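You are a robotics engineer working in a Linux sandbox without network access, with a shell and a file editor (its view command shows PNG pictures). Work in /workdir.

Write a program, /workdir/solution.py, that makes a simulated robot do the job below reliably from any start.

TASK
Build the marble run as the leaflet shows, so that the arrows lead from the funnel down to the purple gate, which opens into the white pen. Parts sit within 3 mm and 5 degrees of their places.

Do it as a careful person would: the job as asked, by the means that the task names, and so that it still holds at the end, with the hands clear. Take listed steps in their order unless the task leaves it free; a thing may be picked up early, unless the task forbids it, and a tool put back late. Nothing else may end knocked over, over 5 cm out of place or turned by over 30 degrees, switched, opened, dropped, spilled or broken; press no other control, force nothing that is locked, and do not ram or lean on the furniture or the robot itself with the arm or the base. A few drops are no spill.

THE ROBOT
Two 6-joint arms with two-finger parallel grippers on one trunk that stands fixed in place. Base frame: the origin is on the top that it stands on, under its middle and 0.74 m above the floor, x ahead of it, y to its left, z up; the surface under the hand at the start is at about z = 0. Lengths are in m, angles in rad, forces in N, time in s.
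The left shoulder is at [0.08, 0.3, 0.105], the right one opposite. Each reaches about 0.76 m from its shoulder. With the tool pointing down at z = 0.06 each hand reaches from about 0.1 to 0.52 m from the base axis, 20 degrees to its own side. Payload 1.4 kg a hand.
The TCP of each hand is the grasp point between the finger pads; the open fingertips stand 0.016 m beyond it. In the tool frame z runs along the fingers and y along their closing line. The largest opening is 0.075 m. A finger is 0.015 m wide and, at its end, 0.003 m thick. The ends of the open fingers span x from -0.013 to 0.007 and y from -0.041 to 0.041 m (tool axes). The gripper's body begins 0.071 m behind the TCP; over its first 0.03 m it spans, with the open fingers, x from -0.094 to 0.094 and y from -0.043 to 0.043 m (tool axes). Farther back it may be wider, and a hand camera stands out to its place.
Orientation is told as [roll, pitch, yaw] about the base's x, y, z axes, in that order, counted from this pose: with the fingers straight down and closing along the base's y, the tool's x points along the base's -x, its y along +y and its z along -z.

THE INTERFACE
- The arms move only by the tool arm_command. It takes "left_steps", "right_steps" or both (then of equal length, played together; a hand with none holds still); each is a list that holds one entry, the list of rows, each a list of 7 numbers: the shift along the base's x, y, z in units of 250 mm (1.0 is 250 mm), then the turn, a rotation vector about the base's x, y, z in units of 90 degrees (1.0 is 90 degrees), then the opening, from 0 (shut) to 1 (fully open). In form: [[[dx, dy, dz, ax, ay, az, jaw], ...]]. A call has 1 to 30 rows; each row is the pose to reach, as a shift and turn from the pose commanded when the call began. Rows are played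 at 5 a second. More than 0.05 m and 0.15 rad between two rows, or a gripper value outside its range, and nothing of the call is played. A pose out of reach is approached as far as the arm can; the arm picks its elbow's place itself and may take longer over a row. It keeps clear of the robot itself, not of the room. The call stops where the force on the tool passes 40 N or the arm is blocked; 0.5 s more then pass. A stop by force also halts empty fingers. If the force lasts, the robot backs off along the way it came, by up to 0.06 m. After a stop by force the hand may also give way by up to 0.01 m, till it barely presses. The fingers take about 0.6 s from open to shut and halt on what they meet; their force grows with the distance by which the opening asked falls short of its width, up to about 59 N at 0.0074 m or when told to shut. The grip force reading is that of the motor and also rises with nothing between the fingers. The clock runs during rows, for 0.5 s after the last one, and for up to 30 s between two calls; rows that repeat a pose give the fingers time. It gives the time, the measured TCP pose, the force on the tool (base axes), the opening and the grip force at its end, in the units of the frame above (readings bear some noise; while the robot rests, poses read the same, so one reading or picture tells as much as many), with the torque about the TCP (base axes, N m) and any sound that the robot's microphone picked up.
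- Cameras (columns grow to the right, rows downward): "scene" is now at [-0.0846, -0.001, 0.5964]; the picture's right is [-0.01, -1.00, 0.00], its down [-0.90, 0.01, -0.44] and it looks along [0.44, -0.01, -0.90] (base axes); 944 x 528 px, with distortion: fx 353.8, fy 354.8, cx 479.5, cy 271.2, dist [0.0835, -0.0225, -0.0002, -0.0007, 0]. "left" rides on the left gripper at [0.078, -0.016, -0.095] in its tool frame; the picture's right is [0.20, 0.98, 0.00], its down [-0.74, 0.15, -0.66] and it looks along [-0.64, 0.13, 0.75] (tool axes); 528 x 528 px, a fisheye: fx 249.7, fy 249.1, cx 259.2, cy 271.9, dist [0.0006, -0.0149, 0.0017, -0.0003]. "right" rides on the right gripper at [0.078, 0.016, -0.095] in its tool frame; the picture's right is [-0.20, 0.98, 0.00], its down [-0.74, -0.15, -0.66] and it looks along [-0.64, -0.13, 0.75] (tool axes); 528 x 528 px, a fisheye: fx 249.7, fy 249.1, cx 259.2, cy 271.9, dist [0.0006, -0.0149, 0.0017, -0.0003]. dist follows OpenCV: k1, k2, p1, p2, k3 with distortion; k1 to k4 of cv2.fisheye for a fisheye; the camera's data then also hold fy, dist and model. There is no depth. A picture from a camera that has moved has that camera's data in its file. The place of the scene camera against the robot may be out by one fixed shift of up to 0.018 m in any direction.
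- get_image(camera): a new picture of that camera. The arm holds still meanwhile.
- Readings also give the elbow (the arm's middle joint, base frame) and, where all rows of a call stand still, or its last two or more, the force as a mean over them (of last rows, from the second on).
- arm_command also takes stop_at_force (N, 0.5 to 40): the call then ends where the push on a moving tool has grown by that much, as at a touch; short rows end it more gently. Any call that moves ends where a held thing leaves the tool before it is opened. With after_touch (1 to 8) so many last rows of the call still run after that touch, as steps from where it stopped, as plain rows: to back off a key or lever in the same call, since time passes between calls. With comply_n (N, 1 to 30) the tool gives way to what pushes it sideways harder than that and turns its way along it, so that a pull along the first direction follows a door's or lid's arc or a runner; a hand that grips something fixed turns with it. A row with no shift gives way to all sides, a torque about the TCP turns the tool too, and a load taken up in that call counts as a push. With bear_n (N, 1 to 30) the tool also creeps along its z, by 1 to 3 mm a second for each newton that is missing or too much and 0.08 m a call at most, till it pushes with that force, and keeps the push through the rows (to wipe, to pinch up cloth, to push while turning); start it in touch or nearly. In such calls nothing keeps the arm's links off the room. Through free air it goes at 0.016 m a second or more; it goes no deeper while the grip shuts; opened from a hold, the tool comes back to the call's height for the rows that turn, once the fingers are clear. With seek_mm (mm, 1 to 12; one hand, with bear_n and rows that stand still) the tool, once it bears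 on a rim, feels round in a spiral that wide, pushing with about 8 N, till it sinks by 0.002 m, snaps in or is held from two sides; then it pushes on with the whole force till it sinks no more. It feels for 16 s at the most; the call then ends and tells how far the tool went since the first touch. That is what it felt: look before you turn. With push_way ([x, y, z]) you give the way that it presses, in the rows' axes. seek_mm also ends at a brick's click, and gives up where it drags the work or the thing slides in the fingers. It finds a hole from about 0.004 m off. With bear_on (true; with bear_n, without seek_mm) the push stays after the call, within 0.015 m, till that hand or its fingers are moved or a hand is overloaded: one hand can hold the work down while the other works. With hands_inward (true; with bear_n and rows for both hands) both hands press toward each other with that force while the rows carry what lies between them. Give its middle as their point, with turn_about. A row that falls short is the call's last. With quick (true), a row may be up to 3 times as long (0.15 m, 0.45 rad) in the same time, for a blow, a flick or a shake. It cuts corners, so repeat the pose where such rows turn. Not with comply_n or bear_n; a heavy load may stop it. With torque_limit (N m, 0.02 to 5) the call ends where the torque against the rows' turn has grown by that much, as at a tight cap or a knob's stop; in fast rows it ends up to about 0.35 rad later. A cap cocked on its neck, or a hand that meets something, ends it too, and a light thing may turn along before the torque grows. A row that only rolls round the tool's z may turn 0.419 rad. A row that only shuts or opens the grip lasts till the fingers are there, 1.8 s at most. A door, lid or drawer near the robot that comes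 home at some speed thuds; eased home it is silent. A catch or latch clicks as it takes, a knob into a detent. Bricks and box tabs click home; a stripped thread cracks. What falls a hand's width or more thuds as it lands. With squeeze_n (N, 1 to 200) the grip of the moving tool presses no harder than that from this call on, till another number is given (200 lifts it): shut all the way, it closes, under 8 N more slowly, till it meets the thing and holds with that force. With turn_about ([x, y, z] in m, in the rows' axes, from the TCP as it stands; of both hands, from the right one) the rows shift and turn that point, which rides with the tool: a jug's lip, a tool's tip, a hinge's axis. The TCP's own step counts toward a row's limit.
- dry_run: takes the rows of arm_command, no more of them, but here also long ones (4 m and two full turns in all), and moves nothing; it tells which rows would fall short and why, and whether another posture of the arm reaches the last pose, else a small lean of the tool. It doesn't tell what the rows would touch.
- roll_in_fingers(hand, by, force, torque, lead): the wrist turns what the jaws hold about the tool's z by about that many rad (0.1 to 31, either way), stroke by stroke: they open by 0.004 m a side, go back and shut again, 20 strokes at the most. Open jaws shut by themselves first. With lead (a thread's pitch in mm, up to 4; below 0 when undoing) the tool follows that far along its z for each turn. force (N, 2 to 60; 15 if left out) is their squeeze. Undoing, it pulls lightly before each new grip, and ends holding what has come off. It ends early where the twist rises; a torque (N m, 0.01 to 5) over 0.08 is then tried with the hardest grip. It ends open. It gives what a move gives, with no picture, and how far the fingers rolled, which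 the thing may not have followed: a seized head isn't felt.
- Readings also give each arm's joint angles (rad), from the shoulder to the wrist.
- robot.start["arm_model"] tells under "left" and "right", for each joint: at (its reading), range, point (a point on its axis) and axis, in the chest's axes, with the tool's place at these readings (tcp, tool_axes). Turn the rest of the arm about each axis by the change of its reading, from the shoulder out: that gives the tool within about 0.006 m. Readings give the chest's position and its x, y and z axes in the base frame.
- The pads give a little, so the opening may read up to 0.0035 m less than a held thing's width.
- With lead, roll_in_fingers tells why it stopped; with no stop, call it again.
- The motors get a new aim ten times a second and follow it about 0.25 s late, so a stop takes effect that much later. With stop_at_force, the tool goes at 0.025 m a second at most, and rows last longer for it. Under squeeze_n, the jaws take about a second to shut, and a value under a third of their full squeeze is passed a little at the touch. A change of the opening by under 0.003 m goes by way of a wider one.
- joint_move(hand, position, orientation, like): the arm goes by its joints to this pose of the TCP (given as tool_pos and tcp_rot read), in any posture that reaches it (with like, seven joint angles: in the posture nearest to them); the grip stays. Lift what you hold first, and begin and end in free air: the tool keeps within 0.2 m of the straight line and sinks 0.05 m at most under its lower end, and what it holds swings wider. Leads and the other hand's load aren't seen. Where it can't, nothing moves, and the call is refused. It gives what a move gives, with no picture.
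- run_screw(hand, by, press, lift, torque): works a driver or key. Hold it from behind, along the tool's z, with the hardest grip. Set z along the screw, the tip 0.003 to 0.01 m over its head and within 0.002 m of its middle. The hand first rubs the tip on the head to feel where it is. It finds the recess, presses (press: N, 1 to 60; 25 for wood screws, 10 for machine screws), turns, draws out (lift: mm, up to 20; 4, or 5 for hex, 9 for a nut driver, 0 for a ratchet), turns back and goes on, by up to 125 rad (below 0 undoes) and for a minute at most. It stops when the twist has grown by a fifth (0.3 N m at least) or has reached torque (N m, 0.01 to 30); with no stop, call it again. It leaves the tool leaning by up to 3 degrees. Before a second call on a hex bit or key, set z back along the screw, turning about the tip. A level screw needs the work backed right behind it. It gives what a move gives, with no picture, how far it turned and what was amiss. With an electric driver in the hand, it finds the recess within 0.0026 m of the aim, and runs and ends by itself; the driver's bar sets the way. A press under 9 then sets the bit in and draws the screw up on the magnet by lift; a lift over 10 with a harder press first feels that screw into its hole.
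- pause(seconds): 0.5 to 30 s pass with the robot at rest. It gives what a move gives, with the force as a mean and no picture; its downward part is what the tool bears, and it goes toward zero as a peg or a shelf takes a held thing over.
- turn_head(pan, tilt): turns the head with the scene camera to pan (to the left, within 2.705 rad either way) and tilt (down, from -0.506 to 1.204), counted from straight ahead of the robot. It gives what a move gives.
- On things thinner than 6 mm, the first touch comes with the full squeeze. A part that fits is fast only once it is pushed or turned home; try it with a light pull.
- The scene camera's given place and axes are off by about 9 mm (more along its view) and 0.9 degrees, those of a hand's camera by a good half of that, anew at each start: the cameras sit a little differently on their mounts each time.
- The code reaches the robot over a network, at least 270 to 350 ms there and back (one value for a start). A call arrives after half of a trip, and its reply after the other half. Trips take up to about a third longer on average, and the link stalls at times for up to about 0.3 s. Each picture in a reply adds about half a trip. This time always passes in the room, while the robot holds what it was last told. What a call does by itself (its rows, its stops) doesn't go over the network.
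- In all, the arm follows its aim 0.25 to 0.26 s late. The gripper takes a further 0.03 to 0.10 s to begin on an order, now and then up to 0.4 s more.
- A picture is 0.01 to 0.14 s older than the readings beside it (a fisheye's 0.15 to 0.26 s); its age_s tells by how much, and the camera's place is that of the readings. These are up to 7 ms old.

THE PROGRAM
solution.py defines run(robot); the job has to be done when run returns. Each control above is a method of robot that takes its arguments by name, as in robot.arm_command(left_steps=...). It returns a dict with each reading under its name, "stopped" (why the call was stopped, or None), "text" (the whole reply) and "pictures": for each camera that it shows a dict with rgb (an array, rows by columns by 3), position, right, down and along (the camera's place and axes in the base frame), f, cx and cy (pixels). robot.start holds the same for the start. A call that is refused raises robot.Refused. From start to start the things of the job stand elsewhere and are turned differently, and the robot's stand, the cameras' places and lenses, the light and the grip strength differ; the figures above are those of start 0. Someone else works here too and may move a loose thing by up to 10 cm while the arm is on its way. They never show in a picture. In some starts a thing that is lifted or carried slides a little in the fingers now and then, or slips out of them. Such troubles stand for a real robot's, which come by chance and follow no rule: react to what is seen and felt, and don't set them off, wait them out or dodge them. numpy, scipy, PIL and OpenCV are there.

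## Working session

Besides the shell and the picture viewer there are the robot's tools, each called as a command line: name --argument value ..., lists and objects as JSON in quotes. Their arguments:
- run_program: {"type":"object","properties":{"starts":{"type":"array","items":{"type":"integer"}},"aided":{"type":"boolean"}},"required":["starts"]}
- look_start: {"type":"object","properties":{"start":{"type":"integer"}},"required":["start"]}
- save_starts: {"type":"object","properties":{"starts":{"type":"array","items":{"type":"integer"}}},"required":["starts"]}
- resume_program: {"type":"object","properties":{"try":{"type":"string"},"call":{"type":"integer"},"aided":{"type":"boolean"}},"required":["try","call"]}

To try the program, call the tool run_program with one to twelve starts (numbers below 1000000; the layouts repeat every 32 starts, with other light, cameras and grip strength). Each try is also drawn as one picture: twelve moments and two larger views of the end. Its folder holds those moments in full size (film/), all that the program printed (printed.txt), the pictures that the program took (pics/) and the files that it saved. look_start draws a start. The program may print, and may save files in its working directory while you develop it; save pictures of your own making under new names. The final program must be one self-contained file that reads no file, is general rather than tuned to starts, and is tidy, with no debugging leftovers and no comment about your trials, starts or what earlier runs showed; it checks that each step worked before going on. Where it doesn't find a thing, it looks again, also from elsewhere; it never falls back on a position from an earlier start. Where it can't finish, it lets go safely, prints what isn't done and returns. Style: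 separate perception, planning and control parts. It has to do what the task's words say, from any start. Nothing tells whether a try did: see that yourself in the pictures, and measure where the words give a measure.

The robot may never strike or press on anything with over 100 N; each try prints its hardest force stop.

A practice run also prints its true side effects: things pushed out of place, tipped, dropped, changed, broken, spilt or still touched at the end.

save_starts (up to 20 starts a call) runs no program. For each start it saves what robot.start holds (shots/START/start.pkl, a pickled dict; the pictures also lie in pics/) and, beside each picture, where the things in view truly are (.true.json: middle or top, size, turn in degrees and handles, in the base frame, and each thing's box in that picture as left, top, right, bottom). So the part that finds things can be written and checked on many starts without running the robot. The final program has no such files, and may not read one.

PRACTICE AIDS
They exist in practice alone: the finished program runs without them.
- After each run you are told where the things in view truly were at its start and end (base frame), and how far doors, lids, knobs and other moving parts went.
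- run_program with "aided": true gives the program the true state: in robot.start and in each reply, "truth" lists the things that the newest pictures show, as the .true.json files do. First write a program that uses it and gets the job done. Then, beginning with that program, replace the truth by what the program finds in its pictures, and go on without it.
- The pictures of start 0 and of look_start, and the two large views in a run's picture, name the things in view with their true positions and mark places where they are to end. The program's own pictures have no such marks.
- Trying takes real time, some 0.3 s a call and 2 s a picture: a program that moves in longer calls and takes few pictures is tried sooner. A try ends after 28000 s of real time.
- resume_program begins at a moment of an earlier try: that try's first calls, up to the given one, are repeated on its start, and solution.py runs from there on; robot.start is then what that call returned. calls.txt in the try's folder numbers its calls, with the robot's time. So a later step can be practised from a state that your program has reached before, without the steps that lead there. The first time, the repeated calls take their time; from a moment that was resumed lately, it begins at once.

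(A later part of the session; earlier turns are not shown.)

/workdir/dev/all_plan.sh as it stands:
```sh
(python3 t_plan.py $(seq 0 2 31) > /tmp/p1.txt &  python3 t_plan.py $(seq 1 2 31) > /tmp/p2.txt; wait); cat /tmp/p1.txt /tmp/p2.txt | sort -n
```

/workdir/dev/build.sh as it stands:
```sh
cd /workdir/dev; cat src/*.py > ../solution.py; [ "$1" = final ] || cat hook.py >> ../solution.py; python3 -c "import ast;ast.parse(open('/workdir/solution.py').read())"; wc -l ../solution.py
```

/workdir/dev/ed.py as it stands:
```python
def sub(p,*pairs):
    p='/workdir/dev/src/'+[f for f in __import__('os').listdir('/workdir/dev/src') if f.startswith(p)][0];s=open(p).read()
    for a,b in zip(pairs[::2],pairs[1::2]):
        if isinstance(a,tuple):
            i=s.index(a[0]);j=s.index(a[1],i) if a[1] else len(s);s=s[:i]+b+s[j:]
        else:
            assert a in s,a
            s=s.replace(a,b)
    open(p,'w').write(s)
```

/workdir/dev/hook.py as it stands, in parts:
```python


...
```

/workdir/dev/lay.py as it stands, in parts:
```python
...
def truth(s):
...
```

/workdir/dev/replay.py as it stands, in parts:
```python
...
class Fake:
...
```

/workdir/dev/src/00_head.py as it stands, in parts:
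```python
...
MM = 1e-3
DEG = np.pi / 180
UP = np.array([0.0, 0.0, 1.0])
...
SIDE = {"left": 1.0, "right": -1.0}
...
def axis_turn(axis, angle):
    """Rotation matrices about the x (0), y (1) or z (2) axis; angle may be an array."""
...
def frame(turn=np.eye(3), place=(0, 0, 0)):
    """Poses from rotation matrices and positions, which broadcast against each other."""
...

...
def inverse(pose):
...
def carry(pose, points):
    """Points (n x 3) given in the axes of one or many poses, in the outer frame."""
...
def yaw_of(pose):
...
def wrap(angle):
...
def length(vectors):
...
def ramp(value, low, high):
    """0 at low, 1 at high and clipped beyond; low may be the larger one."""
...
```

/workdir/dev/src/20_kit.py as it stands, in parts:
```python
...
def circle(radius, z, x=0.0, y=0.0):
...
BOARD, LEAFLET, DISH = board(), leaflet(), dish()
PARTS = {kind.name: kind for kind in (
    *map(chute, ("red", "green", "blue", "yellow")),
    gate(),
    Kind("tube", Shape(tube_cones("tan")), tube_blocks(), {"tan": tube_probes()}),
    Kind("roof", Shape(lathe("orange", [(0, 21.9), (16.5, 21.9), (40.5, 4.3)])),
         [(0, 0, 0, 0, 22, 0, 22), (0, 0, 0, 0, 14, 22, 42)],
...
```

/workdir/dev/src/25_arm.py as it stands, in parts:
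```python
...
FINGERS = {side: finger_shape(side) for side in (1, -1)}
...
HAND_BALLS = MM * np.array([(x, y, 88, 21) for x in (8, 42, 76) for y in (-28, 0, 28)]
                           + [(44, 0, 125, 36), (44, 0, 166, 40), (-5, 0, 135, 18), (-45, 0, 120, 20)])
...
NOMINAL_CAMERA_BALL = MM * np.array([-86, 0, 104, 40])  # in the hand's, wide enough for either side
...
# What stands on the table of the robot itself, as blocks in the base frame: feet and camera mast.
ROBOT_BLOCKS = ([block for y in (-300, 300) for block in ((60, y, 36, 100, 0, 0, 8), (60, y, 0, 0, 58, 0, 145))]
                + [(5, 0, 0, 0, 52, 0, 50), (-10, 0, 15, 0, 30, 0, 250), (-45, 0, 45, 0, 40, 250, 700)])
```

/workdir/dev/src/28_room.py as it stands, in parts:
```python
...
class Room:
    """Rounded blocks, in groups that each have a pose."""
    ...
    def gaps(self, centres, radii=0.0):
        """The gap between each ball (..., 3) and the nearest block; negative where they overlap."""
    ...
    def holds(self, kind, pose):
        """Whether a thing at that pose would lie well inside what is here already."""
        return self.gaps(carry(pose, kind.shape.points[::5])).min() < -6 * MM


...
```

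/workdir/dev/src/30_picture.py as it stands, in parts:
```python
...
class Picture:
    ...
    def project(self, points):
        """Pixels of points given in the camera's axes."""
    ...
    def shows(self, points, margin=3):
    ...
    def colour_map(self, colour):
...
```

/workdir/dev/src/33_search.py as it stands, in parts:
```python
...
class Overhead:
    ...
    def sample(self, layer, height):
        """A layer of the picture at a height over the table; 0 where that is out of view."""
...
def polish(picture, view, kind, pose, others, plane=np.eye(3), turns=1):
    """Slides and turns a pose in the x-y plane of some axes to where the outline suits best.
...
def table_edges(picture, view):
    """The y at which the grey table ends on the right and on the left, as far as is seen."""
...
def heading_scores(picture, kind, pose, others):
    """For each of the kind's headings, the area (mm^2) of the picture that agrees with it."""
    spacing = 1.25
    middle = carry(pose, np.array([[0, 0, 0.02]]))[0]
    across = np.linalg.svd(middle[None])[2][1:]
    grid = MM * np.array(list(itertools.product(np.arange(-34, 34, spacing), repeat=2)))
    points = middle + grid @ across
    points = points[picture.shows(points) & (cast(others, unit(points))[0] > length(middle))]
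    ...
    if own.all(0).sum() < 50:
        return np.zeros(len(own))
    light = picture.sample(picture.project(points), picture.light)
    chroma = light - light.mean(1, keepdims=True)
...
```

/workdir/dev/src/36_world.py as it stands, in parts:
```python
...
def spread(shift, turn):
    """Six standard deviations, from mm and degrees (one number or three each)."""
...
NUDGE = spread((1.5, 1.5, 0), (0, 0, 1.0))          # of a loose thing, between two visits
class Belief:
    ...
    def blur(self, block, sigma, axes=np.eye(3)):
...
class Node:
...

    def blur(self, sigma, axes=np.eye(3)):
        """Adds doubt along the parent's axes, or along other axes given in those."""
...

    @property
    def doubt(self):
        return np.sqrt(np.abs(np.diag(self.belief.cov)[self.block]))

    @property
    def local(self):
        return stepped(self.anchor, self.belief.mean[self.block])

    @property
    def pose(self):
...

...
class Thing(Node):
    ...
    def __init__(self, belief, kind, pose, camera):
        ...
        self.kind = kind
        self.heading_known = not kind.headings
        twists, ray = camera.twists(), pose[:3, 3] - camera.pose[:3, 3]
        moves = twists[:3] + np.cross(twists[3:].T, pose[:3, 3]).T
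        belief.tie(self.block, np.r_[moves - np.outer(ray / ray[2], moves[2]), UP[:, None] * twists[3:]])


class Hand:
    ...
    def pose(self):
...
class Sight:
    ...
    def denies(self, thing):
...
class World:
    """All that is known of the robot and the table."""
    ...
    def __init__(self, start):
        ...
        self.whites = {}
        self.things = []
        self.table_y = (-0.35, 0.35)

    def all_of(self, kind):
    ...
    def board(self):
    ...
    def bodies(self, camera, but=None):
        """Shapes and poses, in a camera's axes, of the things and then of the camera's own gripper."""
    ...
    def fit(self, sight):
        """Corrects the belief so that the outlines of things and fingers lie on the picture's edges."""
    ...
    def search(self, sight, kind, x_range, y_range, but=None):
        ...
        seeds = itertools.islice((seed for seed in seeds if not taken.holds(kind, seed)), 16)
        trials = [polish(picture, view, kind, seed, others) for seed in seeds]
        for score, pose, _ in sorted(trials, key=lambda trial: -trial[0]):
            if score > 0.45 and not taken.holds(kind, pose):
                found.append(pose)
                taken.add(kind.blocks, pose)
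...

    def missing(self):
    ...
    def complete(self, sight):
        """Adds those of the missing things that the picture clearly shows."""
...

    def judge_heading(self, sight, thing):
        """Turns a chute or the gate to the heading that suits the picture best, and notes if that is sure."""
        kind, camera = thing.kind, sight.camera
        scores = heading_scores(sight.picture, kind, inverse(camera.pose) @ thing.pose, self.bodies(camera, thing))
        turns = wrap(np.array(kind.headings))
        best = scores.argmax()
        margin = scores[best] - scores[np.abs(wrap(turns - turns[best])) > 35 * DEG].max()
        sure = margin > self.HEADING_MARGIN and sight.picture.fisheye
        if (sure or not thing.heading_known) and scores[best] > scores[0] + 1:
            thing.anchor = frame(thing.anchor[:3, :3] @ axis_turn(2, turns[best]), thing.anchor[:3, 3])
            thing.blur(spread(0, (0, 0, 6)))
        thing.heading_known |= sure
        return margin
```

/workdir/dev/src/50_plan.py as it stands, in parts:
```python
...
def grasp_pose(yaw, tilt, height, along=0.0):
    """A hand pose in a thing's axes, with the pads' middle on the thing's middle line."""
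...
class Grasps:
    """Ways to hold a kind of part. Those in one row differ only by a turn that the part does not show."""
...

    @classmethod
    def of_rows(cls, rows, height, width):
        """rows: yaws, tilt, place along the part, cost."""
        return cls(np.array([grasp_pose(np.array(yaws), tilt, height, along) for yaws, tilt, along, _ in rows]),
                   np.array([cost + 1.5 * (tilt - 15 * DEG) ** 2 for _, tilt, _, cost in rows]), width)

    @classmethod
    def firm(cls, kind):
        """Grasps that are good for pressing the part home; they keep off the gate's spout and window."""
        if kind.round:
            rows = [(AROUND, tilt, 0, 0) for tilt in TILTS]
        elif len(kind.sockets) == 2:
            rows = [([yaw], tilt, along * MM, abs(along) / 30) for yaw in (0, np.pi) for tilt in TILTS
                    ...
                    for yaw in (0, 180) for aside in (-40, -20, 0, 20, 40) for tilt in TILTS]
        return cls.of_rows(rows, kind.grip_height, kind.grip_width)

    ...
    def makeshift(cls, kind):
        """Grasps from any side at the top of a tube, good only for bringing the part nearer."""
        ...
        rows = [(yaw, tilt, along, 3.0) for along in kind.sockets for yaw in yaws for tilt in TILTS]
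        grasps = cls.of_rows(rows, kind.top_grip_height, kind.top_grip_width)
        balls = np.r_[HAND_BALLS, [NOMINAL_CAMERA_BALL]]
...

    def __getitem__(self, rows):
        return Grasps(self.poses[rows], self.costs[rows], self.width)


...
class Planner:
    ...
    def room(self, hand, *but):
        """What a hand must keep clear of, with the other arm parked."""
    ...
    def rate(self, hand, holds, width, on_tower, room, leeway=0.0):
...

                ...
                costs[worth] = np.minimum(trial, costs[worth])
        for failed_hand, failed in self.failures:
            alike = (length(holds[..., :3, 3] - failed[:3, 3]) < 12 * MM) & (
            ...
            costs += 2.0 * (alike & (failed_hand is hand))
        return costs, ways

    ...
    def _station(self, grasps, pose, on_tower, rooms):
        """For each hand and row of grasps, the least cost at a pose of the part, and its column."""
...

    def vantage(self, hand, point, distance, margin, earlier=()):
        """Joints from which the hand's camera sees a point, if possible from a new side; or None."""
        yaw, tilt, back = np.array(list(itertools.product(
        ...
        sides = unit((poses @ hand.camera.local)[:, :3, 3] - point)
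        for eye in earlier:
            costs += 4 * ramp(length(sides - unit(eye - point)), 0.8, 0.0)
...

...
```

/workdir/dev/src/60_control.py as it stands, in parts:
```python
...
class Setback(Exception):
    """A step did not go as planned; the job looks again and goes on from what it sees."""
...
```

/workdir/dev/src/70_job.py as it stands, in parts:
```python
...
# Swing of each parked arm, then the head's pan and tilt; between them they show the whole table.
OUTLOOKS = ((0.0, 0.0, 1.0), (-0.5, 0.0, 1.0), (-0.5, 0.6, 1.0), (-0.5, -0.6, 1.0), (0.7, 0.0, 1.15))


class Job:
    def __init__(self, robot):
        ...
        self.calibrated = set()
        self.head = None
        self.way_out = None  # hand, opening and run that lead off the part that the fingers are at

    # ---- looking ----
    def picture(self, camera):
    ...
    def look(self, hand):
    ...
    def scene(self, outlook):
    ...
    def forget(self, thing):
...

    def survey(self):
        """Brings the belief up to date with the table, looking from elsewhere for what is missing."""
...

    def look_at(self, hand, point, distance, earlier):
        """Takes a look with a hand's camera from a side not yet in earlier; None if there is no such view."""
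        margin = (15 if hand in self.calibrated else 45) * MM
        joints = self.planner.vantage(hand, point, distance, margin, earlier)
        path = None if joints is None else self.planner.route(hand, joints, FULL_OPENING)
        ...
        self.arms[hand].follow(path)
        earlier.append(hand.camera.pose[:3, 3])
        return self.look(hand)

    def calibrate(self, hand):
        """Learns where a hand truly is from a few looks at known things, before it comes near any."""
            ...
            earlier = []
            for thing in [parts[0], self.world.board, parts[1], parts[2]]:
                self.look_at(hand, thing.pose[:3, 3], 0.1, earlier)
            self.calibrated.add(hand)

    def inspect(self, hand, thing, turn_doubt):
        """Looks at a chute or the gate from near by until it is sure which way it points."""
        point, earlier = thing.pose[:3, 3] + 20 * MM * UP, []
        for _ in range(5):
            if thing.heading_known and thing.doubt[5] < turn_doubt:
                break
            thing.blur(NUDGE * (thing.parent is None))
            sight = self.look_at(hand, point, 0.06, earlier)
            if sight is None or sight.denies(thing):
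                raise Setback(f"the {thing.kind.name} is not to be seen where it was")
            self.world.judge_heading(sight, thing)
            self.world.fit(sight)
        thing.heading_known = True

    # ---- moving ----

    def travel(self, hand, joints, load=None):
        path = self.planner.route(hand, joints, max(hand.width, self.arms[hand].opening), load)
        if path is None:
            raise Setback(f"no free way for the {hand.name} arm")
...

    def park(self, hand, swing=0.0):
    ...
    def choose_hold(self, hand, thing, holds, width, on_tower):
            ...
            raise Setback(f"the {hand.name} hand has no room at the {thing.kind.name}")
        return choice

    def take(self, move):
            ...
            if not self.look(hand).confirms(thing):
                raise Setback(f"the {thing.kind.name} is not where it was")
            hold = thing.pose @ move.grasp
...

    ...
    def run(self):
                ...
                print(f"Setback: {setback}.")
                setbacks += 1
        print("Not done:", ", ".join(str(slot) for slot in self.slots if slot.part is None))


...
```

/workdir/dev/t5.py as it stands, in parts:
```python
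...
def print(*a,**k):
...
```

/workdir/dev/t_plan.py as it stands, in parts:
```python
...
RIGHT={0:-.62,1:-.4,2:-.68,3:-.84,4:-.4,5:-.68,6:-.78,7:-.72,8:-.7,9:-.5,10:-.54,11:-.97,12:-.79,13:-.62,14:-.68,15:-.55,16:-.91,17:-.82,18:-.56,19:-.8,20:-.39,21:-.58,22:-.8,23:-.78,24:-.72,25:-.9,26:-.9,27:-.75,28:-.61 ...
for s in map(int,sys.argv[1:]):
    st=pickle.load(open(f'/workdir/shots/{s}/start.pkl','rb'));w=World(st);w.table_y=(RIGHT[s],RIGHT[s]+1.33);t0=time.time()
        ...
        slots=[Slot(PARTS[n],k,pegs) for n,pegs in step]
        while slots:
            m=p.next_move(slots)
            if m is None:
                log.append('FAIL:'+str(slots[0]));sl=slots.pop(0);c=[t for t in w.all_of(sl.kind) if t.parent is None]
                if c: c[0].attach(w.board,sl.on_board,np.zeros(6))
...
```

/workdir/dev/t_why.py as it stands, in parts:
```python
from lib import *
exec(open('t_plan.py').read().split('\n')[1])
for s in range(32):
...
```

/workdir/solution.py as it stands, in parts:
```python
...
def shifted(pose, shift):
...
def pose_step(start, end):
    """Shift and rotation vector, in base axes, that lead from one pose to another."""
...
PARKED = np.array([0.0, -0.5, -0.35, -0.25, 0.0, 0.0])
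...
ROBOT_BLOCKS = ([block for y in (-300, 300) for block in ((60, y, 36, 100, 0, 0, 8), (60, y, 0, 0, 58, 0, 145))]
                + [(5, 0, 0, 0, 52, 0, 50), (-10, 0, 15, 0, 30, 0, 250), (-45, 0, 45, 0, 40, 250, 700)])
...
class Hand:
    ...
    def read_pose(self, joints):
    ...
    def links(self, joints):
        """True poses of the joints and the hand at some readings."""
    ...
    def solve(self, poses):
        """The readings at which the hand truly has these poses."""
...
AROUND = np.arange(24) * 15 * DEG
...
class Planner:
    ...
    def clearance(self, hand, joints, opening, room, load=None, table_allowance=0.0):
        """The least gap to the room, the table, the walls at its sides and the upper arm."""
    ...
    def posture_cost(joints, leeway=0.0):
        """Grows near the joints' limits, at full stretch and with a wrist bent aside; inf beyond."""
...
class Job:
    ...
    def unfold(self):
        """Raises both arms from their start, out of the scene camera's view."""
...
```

View /workdir/v/a.jpg

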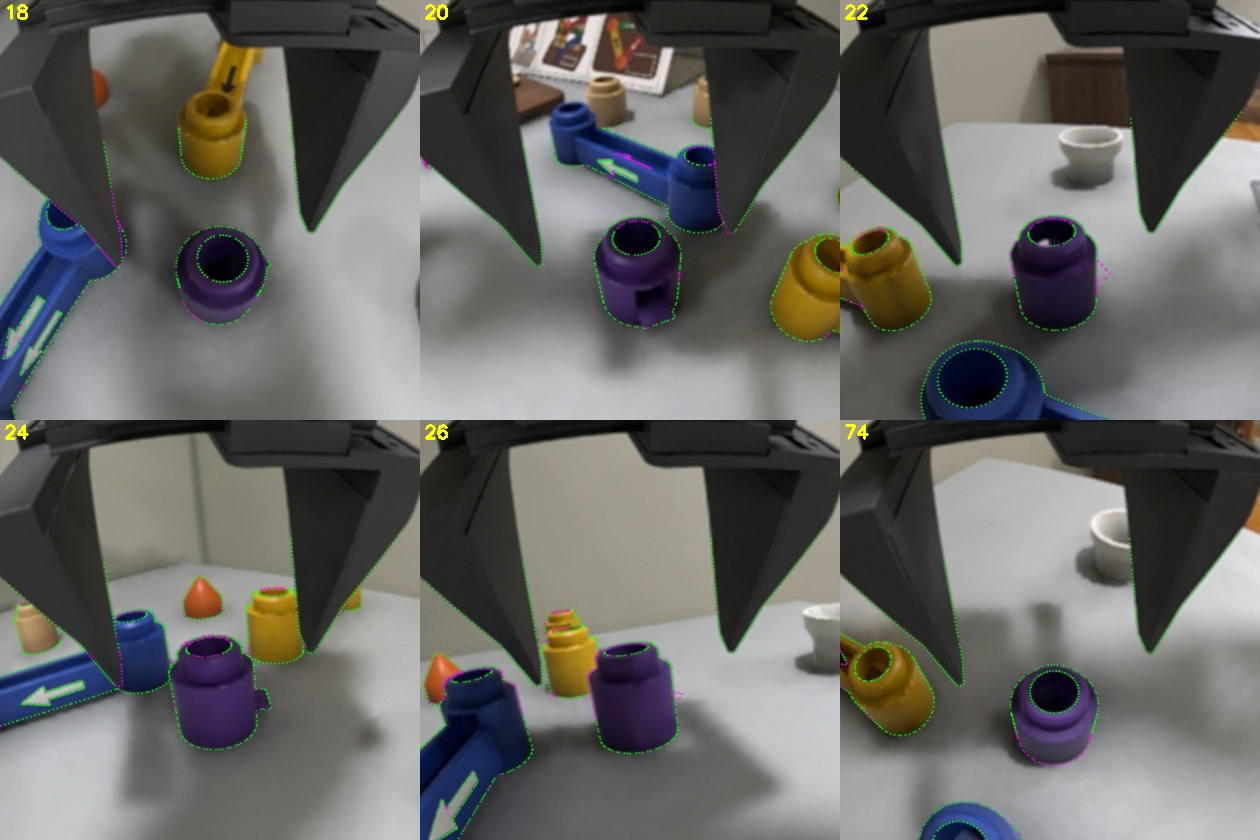

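```bash
cd /workdir/dev; cat > /tmp/e2.py <<'EOF'
import sys;sys.path.insert(0,'/workdir/dev')
from ed import sub
sub('20',
'''    @property
    def round(self):''',
'''    @property
    def core(self):
        """Points well inside it."""
        return MM * np.array([(x + u * (half_x + 0.6 * radius), y + v * (half_y + 0.6 * radius), (z0 + z1) / 2)
                              for x, y, half_x, half_y, radius, z0, z1 in self.blocks
                              for u, v in ((0, 0), (-1, 0), (1, 0), (0, -1), (0, 1))])

    @property
    def round(self):''')
sub('28',"return self.gaps(carry(pose, kind.shape.points[::5])).min() < -6 * MM","return self.gaps(carry(pose, kind.core)).min() < 0")
sub('25',"(60, y, 36, 100, 0, 0, 8), (60, y, 0, 0, 58, 0, 145))]","(60, y, 36, 100, 4, 0, 12), (60, y, 0, 0, 66, 0, 145))]")
sub('33',
('    light = picture.sample(picture.project(points), picture.light)',None),
'''    pixels = picture.project(points)
    light = picture.sample(pixels, picture.light)
    chroma = light - light.mean(1, keepdims=True)
    usual = np.median(chroma[own.all(0)], 0)
    share = np.clip(chroma @ usual / (usual @ usual + 1e-9), 0, 1.2)
    share *= ramp(picture.sample(pixels, picture.colour_map(kind.colour)), 0.0, 0.3)
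    return own @ (share - 0.5) * spacing ** 2


''')
sub('36',
"        self.heading_known = not kind.headings\n","        self.heading_known = not kind.headings\n        self.votes = np.zeros(len(kind.headings))  # for each turn from its present heading\n",
"        self.things = []\n","        self.things = []\n        self.mirages = []  # kind and place of what a close look did not bear out\n",
"        trials = [polish(picture, view, kind, seed, others) for seed in seeds]\n        for score, pose, _ in sorted(",
"        trials = [polish(picture, view, kind, seed, others) for seed in seeds]\n        trials = [(score - 0.15 * sum(seen is kind and length(place - pose[:3, 3]) < 12 * MM for seen, place in self.mirages), pose)\n                  for score, pose, _ in trials]\n        for score, pose in sorted(",
('    def judge_heading',None),
'''    def judge_heading(self, sight, thing):
        """Turns a chute or the gate to the heading that suits the looks at it best, and notes if that is sure."""
        kind, camera = thing.kind, sight.camera
        thing.votes += heading_scores(sight.picture, kind, inverse(camera.pose) @ thing.pose, self.bodies(camera, thing))
        turns, best = np.array(kind.headings), thing.votes.argmax()
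        margin = thing.votes[best] - thing.votes[np.abs(wrap(turns - turns[best])) > 35 * DEG].max()
        if thing.votes[best] > thing.votes[0] + 3:
            thing.anchor = frame(thing.anchor[:3, :3] @ axis_turn(2, turns[best]), thing.anchor[:3, 3])
            thing.votes = np.roll(thing.votes, -best)
            thing.blur(spread(0, (0, 0, 6)))
        thing.heading_known = margin > self.HEADING_MARGIN
        return margin


''')
sub('50',
('    @classmethod\n    def of_rows','    @classmethod\n    def firm'),
'''    @classmethod
    def of_rows(cls, kind, rows, height, width):
        """rows: yaws, tilt, place along the part, cost. Drops those in which the hand would foul the part."""
        grasps = cls(np.array([grasp_pose(np.array(yaws), tilt, height, along) for yaws, tilt, along, _ in rows]),
                     np.array([cost + 1.5 * (tilt - 15 * DEG) ** 2 for _, tilt, _, cost in rows]), width)
        part, poses, balls = Room([(kind.blocks, np.eye(4))]), grasps.poses[:, 0], np.r_[HAND_BALLS, [NOMINAL_CAMERA_BALL]]
        fingers = np.concatenate([FINGERS[side].points[::2] + [0, side * (width / 2 + MM), 0] for side in (1, -1)])
        fingers = np.concatenate([fingers + MM * np.array(error) for error in ((-5, 0, -3), (5, 0, -3))])
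        return grasps[(part.gaps(carry(poses, balls[:, :3]), balls[:, 3]).min(1) > 5 * MM)
                      & (part.gaps(carry(poses, fingers)).min(1) > 0)]

''',
"cls.of_rows(rows, kind.grip_height","cls.of_rows(kind, rows, kind.grip_height",
('        grasps = cls.of_rows(rows, kind.top','    def __getitem__'),
'''        return cls.of_rows(kind, rows, kind.top_grip_height, kind.top_grip_width)

''',
('        for failed_hand, failed in self.failures:','        return costs, ways'),
'''        for failed in (pose for failed_hand, pose in self.failures if failed_hand is hand):
            alike = ramp(np.abs(holds[..., :3, :3] - failed[:3, :3]).max((-1, -2)), 1.0, 0.0)
            costs += (length(holds[..., :3, 3] - failed[:3, 3]) < 25 * MM) * (0.7 + 2.0 * alike)
''')
sub('70',
"        self.head = None\n","        self.head = None\n        self.attempt = None  # hand and pose of the last hold that was aimed at\n",
"        return choice\n","        self.attempt = hand, choice[0]\n        return choice\n",
('    def survey(self)','    def look_at'),
'''    def disbelieve(self, thing):
        self.world.mirages.append((thing.kind, thing.pose[:3, 3]))
        self.forget(thing)
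        raise Setback(f"the {thing.kind.name} is not to be seen where it was")

    def survey(self):
        """Brings the belief up to date with the table, looking from elsewhere for what is missing."""
        world = self.world
        for outlook in OUTLOOKS:
            sight = self.scene(outlook)
            if not world.things:
                world.table_y = table_edges(sight.picture, inverse(sight.camera.pose))
            else:
                world.fit(sight)
            for thing in [thing for thing in world.things if sight.denies(thing) and thing.kind in PARTS.values()]:
                print(f"The {thing.kind.name} is no longer where it was.")
                self.forget(thing)
            world.complete(sight)
            if not set(world.missing()) - {DISH}:
                break
        for hand in self.arms:
            self.park(hand)
        if not world.all_of(BOARD):
            raise Setback("the board is not to be seen")
        for hand in self.arms:
            self.scout(hand)

    def scout(self, hand):
        """While a part is missing, looks for it with a hand's camera."""
        for x, y in SCOUTED:
            if not set(self.world.missing()) & set(PARTS.values()):
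                break
            self.calibrate(hand)
            if sight := self.look_at(hand, np.array([x, y * SIDE[hand.name], 0]), 0.15, []):
                self.world.complete(sight)
        self.park(hand)

''',
"(0.7, 0.0, 1.15))\n","(0.7, 0.0, 1.15))\nSCOUTED = ((0.2, 0.05), (0.4, 0.0), (0.5, 0.25), (0.35, 0.5), (0.1, 0.5))  # x, and y to the hand's side\n",
"            for thing in [parts[0], self.world.board, parts[1], parts[2]]:","            for thing in parts[:1] + [self.world.board] + parts[1:3]:",
('    def inspect(self','    # ---- moving'),
'''    def inspect(self, hand, thing, turn_doubt):
        """Looks at a chute or the gate from near by until it is sure which way it points."""
        point, earlier = thing.pose[:3, 3] + 20 * MM * UP, []
        for _ in range(6):
            if thing.heading_known and thing.doubt[5] < turn_doubt:
                break
            behind_spout = [point - thing.pose[:3, 0] + UP] * (2 if thing.votes.any() and len(thing.kind.sockets) == 1 else 0)
            thing.blur(NUDGE * (thing.parent is None))
            sight = self.look_at(hand, point, 0.06, earlier + behind_spout)
            if sight is None:
                break
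            if sight.denies(thing):
                self.disbelieve(thing)
            earlier.append(hand.camera.pose[:3, 3])
            self.world.judge_heading(sight, thing)
            self.world.fit(sight)
        thing.heading_known = True

''',
'''    def look_at(self, hand, point, distance, earlier):
        """Takes a look with a hand's camera from a side not yet in earlier; None if there is no such view."""''',
'''    def look_at(self, hand, point, distance, shunned=()):
        """Takes a look with a hand's camera, if possible not from the shunned places; None if there is no view."""''',
"distance, margin, earlier)","distance, margin, shunned)",
"        earlier.append(hand.camera.pose[:3, 3])\n        return self.look(hand)","        return self.look(hand)",
"                self.look_at(hand, thing.pose[:3, 3], 0.1, earlier)\n","                self.look_at(hand, thing.pose[:3, 3], 0.1, earlier)\n                earlier.append(hand.camera.pose[:3, 3])\n",
"0]), 0.15, [])","0]), 0.15)",
'''                raise Setback(f"the {thing.kind.name} is not where it was")''',"                self.disbelieve(thing)",
'''                setbacks += 1
''','''                self.planner.failures += [self.attempt] if self.attempt else []
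                setbacks += 1
            self.attempt = None
''')
sub('50',"margin, earlier=()):","margin, shunned):","if possible from a new side; or None","if possible not from the shunned places; or None","for eye in earlier:","for eye in shunned:")
EOF
python3 /tmp/e2.py; bash build.sh; python3 - <<'EOF'
import sys;sys.path.insert(0,'/workdir/dev')
from lib import *
for k in PARTS.values():
    for g in(Grasps.firm(k),Grasps.makeshift(k)):
        P=g.poses[:,0];print(k.name,len(P),sorted(Counter(np.round(np.arctan2(np.hypot(P[:,0,2],P[:,1,2])*np.sign(P[:,2,0]),P[:,2,2])/DEG).astype(int).tolist()).items()))
EOF
python3 replay.py 16_3 8 30 | grep -i "gat\|div" | cut -c1-200
```

```text
2056 ../solution.py
red chute 32 [(-20, 4), (-10, 4), (0, 4), (10, 6), (20, 4), (30, 4), (40, 4), (50, 2)]
red chute 172 [(-30, 16), (-20, 16), (-10, 20), (0, 16), (10, 20), (20, 20), (30, 18), (40, 14), (50, 18), (60, 14)]
green chute 32 [(-20, 4), (-10, 4), (0, 4), (10, 6), (20, 4), (30, 4), (40, 4), (50, 2)]
green chute 172 [(-30, 16), (-20, 16), (-10, 20), (0, 16), (10, 20), (20, 20), (30, 18), (40, 14), (50, 18), (60, 14)]
blue chute 32 [(-20, 4), (-10, 4), (0, 4), (10, 6), (20, 4), (30, 4), (40, 4), (50, 2)]
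blue chute 172 [(-30, 16), (-20, 16), (-10, 20), (0, 16), (10, 20), (20, 20), (30, 18), (40, 14), (50, 18), (60, 14)]
yellow chute 32 [(-20, 4), (-10, 4), (0, 4), (10, 6), (20, 4), (30, 4), (40, 4), (50, 2)]
yellow chute 172 [(-30, 16), (-20, 16), (-10, 20), (0, 16), (10, 20), (20, 20), (30, 18), (40, 14), (50, 18), (60, 14)]
gate 98 [(-30, 8), (-20, 10), (-10, 10), (0, 10), (10, 10), (20, 10), (30, 10), (40, 10), (50, 10), (60, 10)]
gate 240 [(-30, 24), (-20, 24), (-10, 24), (0, 24), (10, 24), (20, 24), (30, 24), (40, 24), (50, 24), (60, 24)]
tube 10 [(-30, 1), (-20, 1), (-10, 1), (0, 1), (10, 1), (20, 1), (30, 1), (40, 1), (50, 1), (60, 1)]
tube 10 [(-30, 1), (-20, 1), (-10, 1), (0, 1), (10, 1), (20, 1), (30, 1), (40, 1), (50, 1), (60, 1)]
roof 10 [(-30, 1), (-20, 1), (-10, 1), (0, 1), (10, 1), (20, 1), (30, 1), (40, 1), (50, 1), (60, 1)]
roof 10 [(-30, 1), (-20, 1), (-10, 1), (0, 1), (10, 1), (20, 1), (30, 1), (40, 1), (50, 1), (60, 1)]
funnel 10 [(-30, 1), (-20, 1), (-10, 1), (0, 1), (10, 1), (20, 1), (30, 1), (40, 1), (50, 1), (60, 1)]
funnel 10 [(-30, 1), (-20, 1), (-10, 1), (0, 1), (10, 1), (20, 1), (30, 1), (40, 1), (50, 1), (60, 1)]
diverges at 10: arm_command vs get_image
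```

```bash
cd /workdir/dev; time bash all_plan.sh | awk '{o=$1; n=0; for(i=2;i<=NF-2;i++){ if($i ~ /[>!(F]/ || $i ~ /w[0-9][0-9]/) o=o" "$i}; print o, $(NF-1), $NF}'
```

```text
0 gaL10(5) grL40w10 yeR10> roR0> 523 17
1 grL30>(8) grL0w01 yeL10w01 tuR10> reL0>(7)T fuL40w10 587 23
2 grL20w01 yeR10> reL30w01 tuL50>(12)T 529 17
3 grL10> reR20>(5) roL10>(4) 590 21
4 grL10(6)w11 yeL-10>(5) tuR20> reL10>(7)T 584 30
5 grL30w01 445 8
6 grL40>(7)T 486 13
7 roL40w10 451 9
8 gaR0(4) reL10>(4) tuR30>(13)w20T 539 30
9 gaL30(5)w10 blR10> yeL10> fuR20>(5) 556 19
10 yeL20(5)w11 tuL-10> 512 15
11 gaR-20>(12)w10T grL30>(6) grR10w01 yeR10>(7)T tuR50(5) reL10> 585 25
12 grL10> yeR30w01 reL10> 486 13
13 grL10>(9)w01T yeR0> reL30(5)w10 526 15
14 gaR-10>(8)T yeR20> reL40w01 523 16
15 yeL30w10 tuR10> FAIL:red roR10> 468 25
16 grL10> yeR50>(9)T reL10>(6) reR40w01 roL40w01 576 19
17 grL-10>(7) yeR10>(7)T roL40w01 507 12
18 grL40>(9)T 501 13
19 gaR40>(8)T grL10>(4) yeR20w10 tuR-30(4) tuL40(4)w01 reR40(6)w01 519 22
20 blR30> grL10>(4) tuL30w01 yeL-20(5)w01 reL0>(9)T reL40w01 roR40w01 roL40(5)w10 FAIL:funnel 581 26
21 gaL40w01 grL0w01 yeR10> reL20w01 511 11
22 blR0> grL20> yeR10> 549 13
23 gaR0(5) grL20> FAIL:yellow tuL10> reL10> 485 24
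24 blR-10>(4) grL30> yeR30(5)w01 FAIL:tube reL30w01 FAIL:tube 449 18
25 yeR10w01 reL0>(8) reR40(4)w01 roL40w01 493 9
26 grL20>(7) grR-20w01 yeR10w01 tuL10> reL10> tuR50(7)w10 roL0> 540 36
27 gaR-20>(10) blR10>(6)T yeR40>(7)w10 reR20w01 tuR40w10 roL0> 542 26
28 grL-20(5)w01 yeR10> tuR10> reL0> roL0>(4) 556 29
29 yeR10> roL30>(4) 507 17
30 438 8
31 blR-10w01 grL30w01 yeR30(6)w10 tuR50(5) reL-10>(4) 523 11
real	5m12.114s
user	9m42.911s
sys	0m3.074s
```

```bash
cd /workdir/dev; python3 - <<'EOF'
s=open('t_plan.py').read()
s=s.replace("            if m is None:\n","""            if m is None and '-w' in sys.argv:
                for sl in slots:
                    for t in [t for t in w.all_of(sl.kind) if t.parent is None]:
                        rooms={h:p.room(h,t) for h in w.hands.values()};empty={h:p.room(h,*w.things) for h in w.hands.values()};G=w.board.pose@sl.on_board
                        print(s,sl,'at',t.pose[:2,3],round(yaw_of(t.pose)/DEG),'goal',G[:3,3],round(yaw_of(G)/DEG),'table',w.table_y)
                        for g in p.grasps[t.kind]: print('   take',p._station(g,t.pose,False,rooms)[0].min(1),'alone',p._station(g,t.pose,False,empty)[0].min(1),'slot',p._station(g,G,True,rooms)[0].min(1),'alone',p._station(g,G,True,empty)[0].min(1))
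                print('  board',w.board.pose[:2,3],round(yaw_of(w.board.pose)/DEG),'leaflet',w.all_of(LEAFLET)[0].pose[:2,3],[(t.kind.name[:3],t.pose[:2,3].round(2).tolist()) for t in w.things if t.parent is None and t.kind in p.grasps])
                break
            if m is None:
""").replace("sys.argv[1:])","[a for a in sys.argv[1:] if a[0]!='-'])").replace("        while slots:","        if '-w' in sys.argv and k and m is None: break\n        while slots:")
open('t_plan.py','w').write(s)
EOF
(python3 t_plan.py -w 15 23 > /tmp/p1.txt & python3 t_plan.py -w 20 24 > /tmp/p2.txt; wait); cat /tmp/p1.txt /tmp/p2.txt | cut -c1-420
```

```text
15 red chute on B-C in storey 5 at [0.37 0.35] 166 goal [0.34 0.19 0.17] 58 table (-0.55, 0.78)
   take [0.02  inf] alone [0.02  inf] slot [inf 0.6] alone [inf 0.6]
   take [1.51  inf] alone [1.51  inf] slot [2.   1.78] alone [2.   1.78]
  board [0.37 0.19] 178 leaflet [0.51 0.12] [('red', [0.37, 0.36]), ('fun', [0.42, -0.25]), ('roo', [0.3, 0.68]), ('roo', [0.51, -0.27])]
15 gaL10 tuL0 tuL10 tuL20 blR40 grL30 tuL20 tuR40 yeL30w10 tuR10> tuL30 345 17
23 yellow chute on C-A in storey 4 at [ 0.46 -0.41] 93 goal [ 0.42 -0.17  0.13] -61 table (-0.78, 0.55)
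   take [ inf 0.15] alone [ inf 0.15] slot [0.85  inf] alone [0.85  inf]
   take [ inf 1.57] alone [ inf 1.57] slot [1.79 1.94] alone [1.79 1.94]
  board [ 0.38 -0.17] 179 leaflet [ 0.53 -0.13] [('yel', [0.46, -0.41]), ('red', [0.32, 0.15]), ('tub', [0.33, 0.29]), ('fun', [0.32, -0.58]), ('roo', [0.4, -0.0]), ('roo', [0.27, -0.4])]
23 tuR0 tuR10 gaR0(5) tuR20 blR10 tuR30 grL20> grR20 tuR20 289 11
20 funnel on B in storey 6 at [ 0.19 -0.18] 33 goal [0.19 0.33 0.21] 90 table (-0.39, 0.9400000000000001)
   take [0.05 0.22] alone [0.05 0.22] slot [inf inf] alone [inf inf]
   take [1.55 1.83] alone [1.55 1.83] slot [inf inf] alone [inf inf]
  board [0.25 0.27] 90 leaflet [0.53 0.28] [('fun', [0.19, -0.18])]
20 gaL0 tuL0 tuL10 tuL20 blR30> blL10 tuL20 grL10>(4) grR40 tuL30w01 yeL-20(5)w01 tuL40 reL0>(9)T reL40w01 roR40w01 roL40(5)w10 581 25
24 tube on B in storey 4 at [0.14 0.3 ] 4 goal [0.33 0.05 0.13] 36 table (-0.72, 0.6100000000000001)
   take [inf inf] alone [inf inf] slot [0.05 0.07] alone [0.05 0.05]
   take [inf inf] alone [inf inf] slot [1.55 1.56] alone [1.55 1.55]
  board [ 0.32 -0.03] 36 leaflet [ 0.53 -0.05] [('red', [0.41, 0.26]), ('tub', [0.14, 0.3]), ('fun', [0.31, -0.39]), ('roo', [0.29, 0.35]), ('roo', [0.52, -0.33])]
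24 tuL10 tuL10 gaR20 tuL20 blR-10>(4) blL20 tuR20 grL30> grR20 yeR30(5)w01 278 18
```

```bash
cd /workdir/dev; python3 - <<'EOF'
from lib import *
from lay import truth
for s in range(32):
    for t in truth(s):
        for y in(.3,-.3):
            d=np.hypot(t['centre'][0]-.06,t['centre'][1]-y)
            if d<.15: print(s,t['name'],t['centre'],round(d,3))
im=cv2.imread(glob.glob('/workdir/shots/24/pics/*scene.png')[0]);cv2.imwrite('/workdir/v/a.jpg',cv2.resize(im[150:500,100:520],None,fx=2.4,fy=2.4,interpolation=cv2.INTER_CUBIC))
EOF
```

```text
2 tower tube [0.177, 0.238, 0.025] 0.132
5 tower tube [0.095, 0.163, 0.025] 0.141
10 green chute [0.143, 0.419, 0.025] 0.145
10 tower tube [0.145, 0.212, 0.025] 0.122
11 purple gate [0.151, -0.334, 0.025] 0.097
11 tower tube [0.175, 0.208, 0.025] 0.147
12 tower tube [0.098, 0.156, 0.025] 0.149
14 purple gate [0.171, -0.294, 0.025] 0.111
15 tower tube [0.183, 0.362, 0.025] 0.138
15 tower tube [0.184, 0.255, 0.025] 0.132
18 red chute [0.192, 0.237, 0.025] 0.146
19 tower tube [0.138, -0.393, 0.025] 0.121
21 purple gate [0.185, -0.246, 0.025] 0.136
23 tower tube [0.143, -0.422, 0.025] 0.148
24 tower tube [0.145, 0.301, 0.025] 0.085
25 purple gate [0.072, -0.447, 0.025] 0.147
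27 purple gate [0.156, -0.31, 0.025] 0.097
28 tower roof [0.124, 0.419, 0.021] 0.135
30 tower tube [0.148, 0.211, 0.025] 0.125
30 tower tube [0.149, -0.222, 0.025] 0.118
31 tower tube [0.173, 0.306, 0.025] 0.113
```

View /workdir/v/a.jpg

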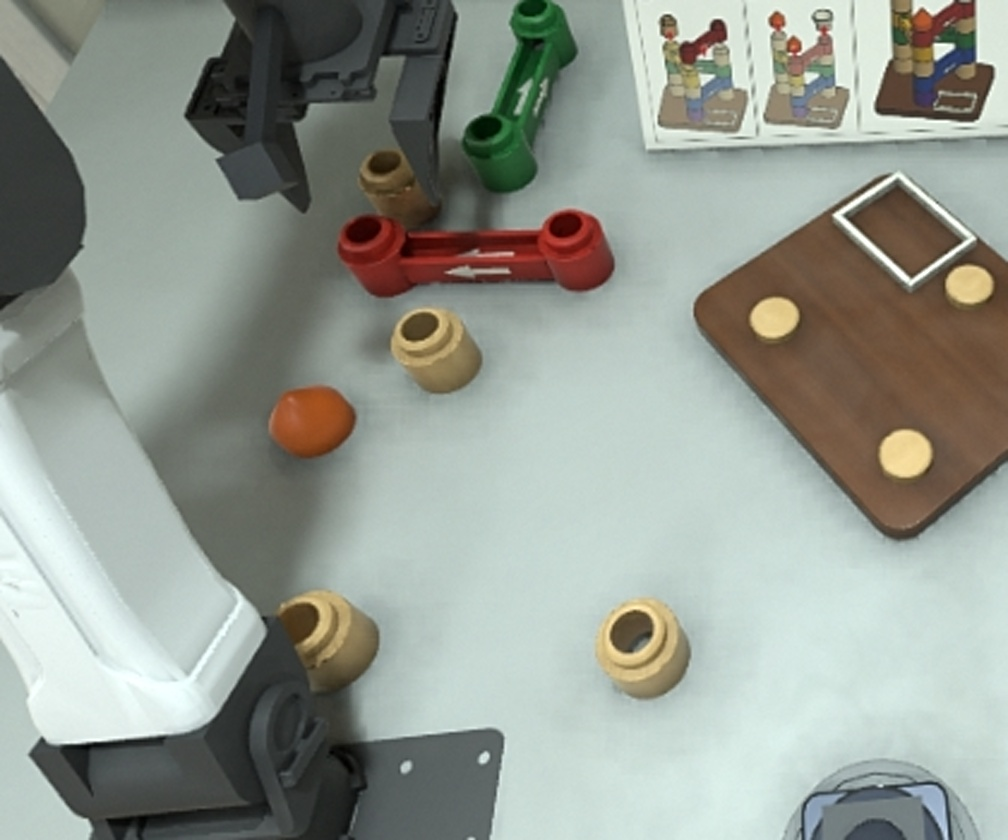

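```bash
cd /workdir/dev; cat > t7.py <<'EOF'
from replay import *
run,at=sys.argv[1],int(sys.argv[2]);r=Fake(run);job=Job(r);w=job.world;fit=World.fit
def fit2(self,s):
    fit(self,s)
    if r.i>=at:
        pic=s.picture;im=cv2.resize(np.clip((pic.rgb[...,::-1]*.9)**.6*220,0,255).astype(np.uint8),None,fx=3,fy=3,interpolation=cv2.INTER_CUBIC);a=np.linspace(0,2*np.pi,70)
        for h in w.hands.values():
            F=h.foot.pose[:3,3];
            for rad,z,c in((36,20,(0,255,0)),(36,55,(0,255,0)),(58,70,(0,255,255)),(58,105,(255,255,0)),(58,145,(0,0,255))):
                X=carry(inverse(s.camera.pose),np.c_[F[0]+rad*MM*np.cos(a),F[1]+rad*MM*np.sin(a),0*a+z*MM]);X=X[pic.shows(X)]
                for p in pic.project(X): cv2.circle(im,tuple((p*3+1).astype(int).tolist()),2,c,-1)
            X=carry(inverse(s.camera.pose),np.array([[F[0]+x*.036,F[1]+y*.1,0] for x in(-1,1) for y in np.linspace(-1,1,30)]));X=X[pic.shows(X)]
            for p in pic.project(X): cv2.circle(im,tuple((p*3+1).astype(int).tolist()),2,(255,0,255),-1)
        cv2.imwrite(f'/workdir/v/r{at}.jpg',im[::-1,::-1]);raise End
    return s
World.fit=fit2
try: job.run()
except End as e: print(r.i,e)
EOF
mv src src_new; cp -r src_bak_0 src; python3 /tmp/e1.py; (python3 t7.py 16_7 346 & python3 t7.py 16_5 277; wait); mv src src_run16; mv src_new src; python3 tile.py 760 2 346c 277c
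```

```text
277 
346 
```

View /workdir/v/a.jpg

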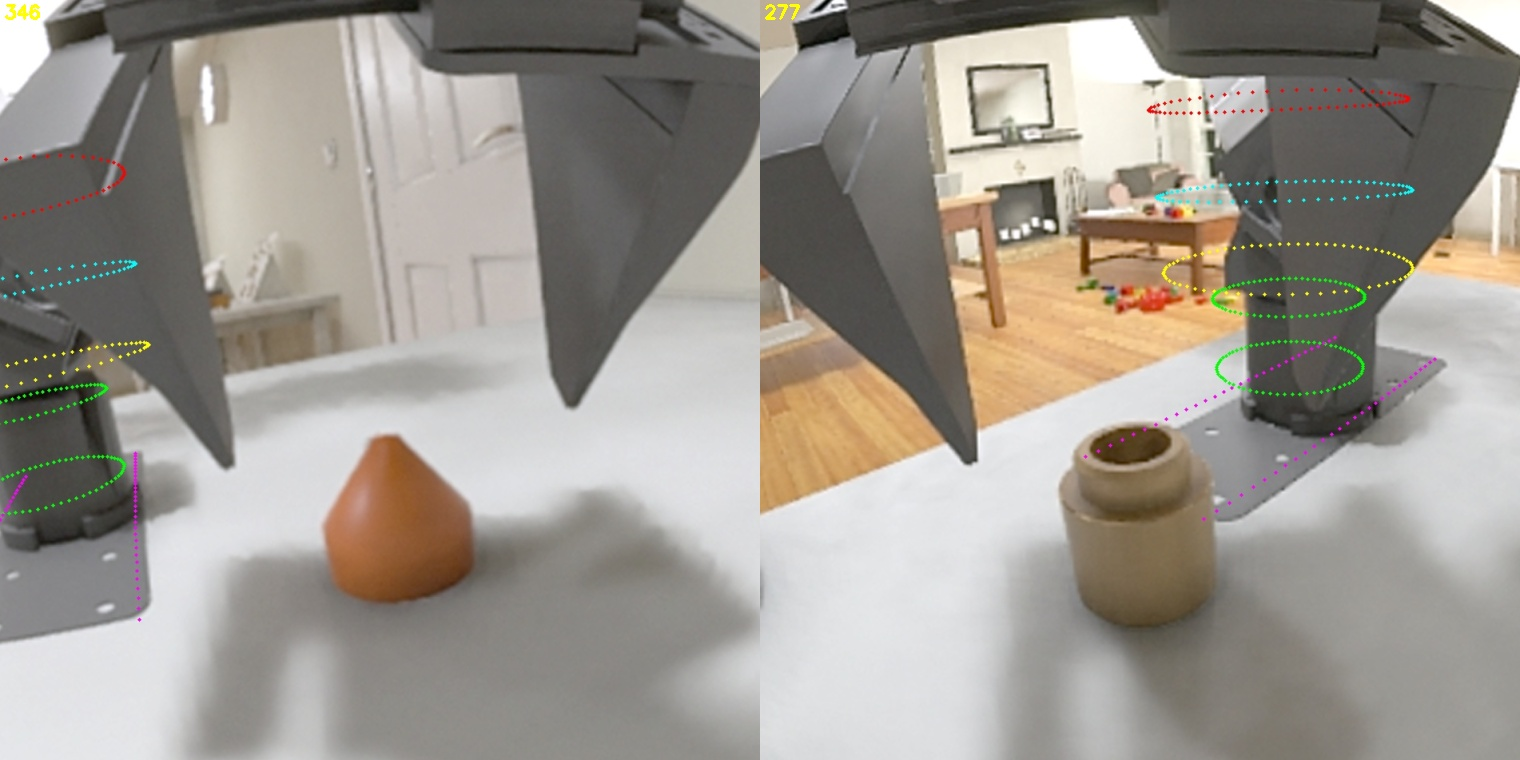

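```bash
cd /workdir/dev; cat > exp_body.py <<'EOF'

def run(robot):
    import pickle
    job=Job(robot);job.unfold();w=job.world;rng=np.random.default_rng(1);out=[]
    w.table_y=(-2,2)
    ROBOT_BLOCKS[:4]=[(60,y,0,0,30,0,130) for y in(-300,300)]
    for place,count in(((.145,.301),260),((.157,.32),200),((.095,.163),120),((.165,.19),120),((.138,.393),120),((.072,.447),100),((.13,.23),120)):
        C=[]
        for hand,arm in job.arms.items():
            room=job.planner.room(hand)
            yaw,tilt,z=np.array(list(itertools.product(AROUND,np.arange(-50,61,10)*DEG,(.024,.042)))).T
            H=frame(place=(*place,0))@grasp_pose(yaw,tilt,z);Q=hand.solve(np.stack([H@frame(place=(0,0,.06)),H@frame(place=(0,0,.03)),H]))
            ok=np.isfinite(job.planner.posture_cost(Q[1:]).max(0))
            ok[ok]=job.planner.clearance(hand,Q[2,ok],.058,room,table_allowance=.013)>-.004
            C+=[(hand,arm,Q[:,i],yaw[i],tilt[i],z[i]) for i in np.flatnonzero(ok)]
        for i in rng.permutation(len(C))[:count]:
            hand,arm,Q,yaw,tilt,z=C[i];top=Q[0] if np.isfinite(Q[0]).all() else Q[1]
            mid=hand.solve(shifted(hand.links(top)[-1],[.04,0,.05]))
            if not np.isfinite(job.planner.posture_cost(mid,1)): mid=top
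            qs=np.r_[np.linspace(PARKED,mid,9)[1:],np.linspace(mid,top,3)[1:],np.linspace(top,Q[2],7)[1:]]
            rows=[[*(pose_step(arm.aimed,P)/np.repeat([.25,np.pi/2],3)).tolist(),.058/.075] for P in hand.read_pose(qs)]
            try: t=robot.dry_run(**{hand.name+'_steps':[rows]})['text']
            except robot.Refused as e: t='REFUSED '+str(e)
            out.append((hand.name,qs,t,place,yaw,tilt,z))
        print(place,len(C),sum('every' in o[2] for o in out if o[3]==place))
    pickle.dump(out,open('body.pkl','wb'))
EOF
cat src/*.py exp_body.py > ../solution.py
```

```text
(no output)
```

run_program --starts '[24]' --aided true

```text
start 24: the program ran to its end; ended at 229 s after 762 calls; force stops 0; side effects: none; picture: runs/018_start24/film.png
truly, at the start (base frame, m): marble run board middle [0.32, -0.03, 0.016], turned 36.0 degrees; purple gate middle [0.471, -0.549, 0.025], turned -57.0 degrees; blue chute middle [0.212, -0.255, 0.025], turned -175.0 degrees; green chute middle [0.575, 0.251, 0.025], turned -7.0 degrees; yellow chute middle [0.42, -0.34, 0.025], turned 98.0 degrees; red chute middle [0.412, 0.259, 0.025], turned 87.0 degrees; tower tube middle [0.332, 0.275, 0.025], turned -134.0 degrees; tower tube middle [0.145, 0.301, 0.025], turned 4.0 degrees; tower tube middle [0.123, 0.125, 0.025], turned -138.0 degrees; tower tube middle [0.478, 0.326, 0.025], turned -91.0 degrees; tower tube middle [0.534, -0.464, 0.025], turned -123.0 degrees; marble funnel middle [0.311, -0.387, 0.021], turned -88.0 degrees; tower roof middle [0.293, 0.348, 0.021], turned 164.0 degrees; tower roof middle [0.525, -0.327, 0.021], turned -126.0 degrees; marble middle [0.629, -0.38, 0.012], turned -90.0 degrees; marble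 dish middle [0.635, -0.39, 0.011], turned -78.0 degrees
truly, at the end (base frame, m): marble run board middle [0.32, -0.03, 0.016], turned 36.0 degrees; purple gate middle [0.471, -0.549, 0.025], turned -57.0 degrees; blue chute middle [0.212, -0.255, 0.025], turned -175.0 degrees; green chute middle [0.575, 0.251, 0.025], turned -7.0 degrees; yellow chute middle [0.42, -0.34, 0.025], turned 98.0 degrees; red chute middle [0.412, 0.259, 0.025], turned 87.0 degrees; tower tube middle [0.332, 0.275, 0.025], turned -134.0 degrees; tower tube middle [0.145, 0.301, 0.025], turned 4.0 degrees; tower tube middle [0.123, 0.125, 0.025], turned -138.0 degrees; tower tube middle [0.478, 0.326, 0.025], turned -91.0 degrees; tower tube middle [0.534, -0.464, 0.025], turned -123.0 degrees; tower tube middle [0.138, -0.374, 0.025], turned -66.0 degrees; marble funnel middle [0.311, -0.387, 0.021], turned -88.0 degrees; tower roof middle [0.293, 0.348, 0.021], turned 164.0 degrees; tower roof middle [0.525, -0.327, 0.021], turned -126.0 degrees
(0.145, 0.301) 63 15
(0.157, 0.32) 113 33
(0.095, 0.163) 308 42
(0.165, 0.19) 367 98
(0.138, 0.393) 215 24
(0.072, 0.447) 260 23
(0.13, 0.23) 148 37
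```

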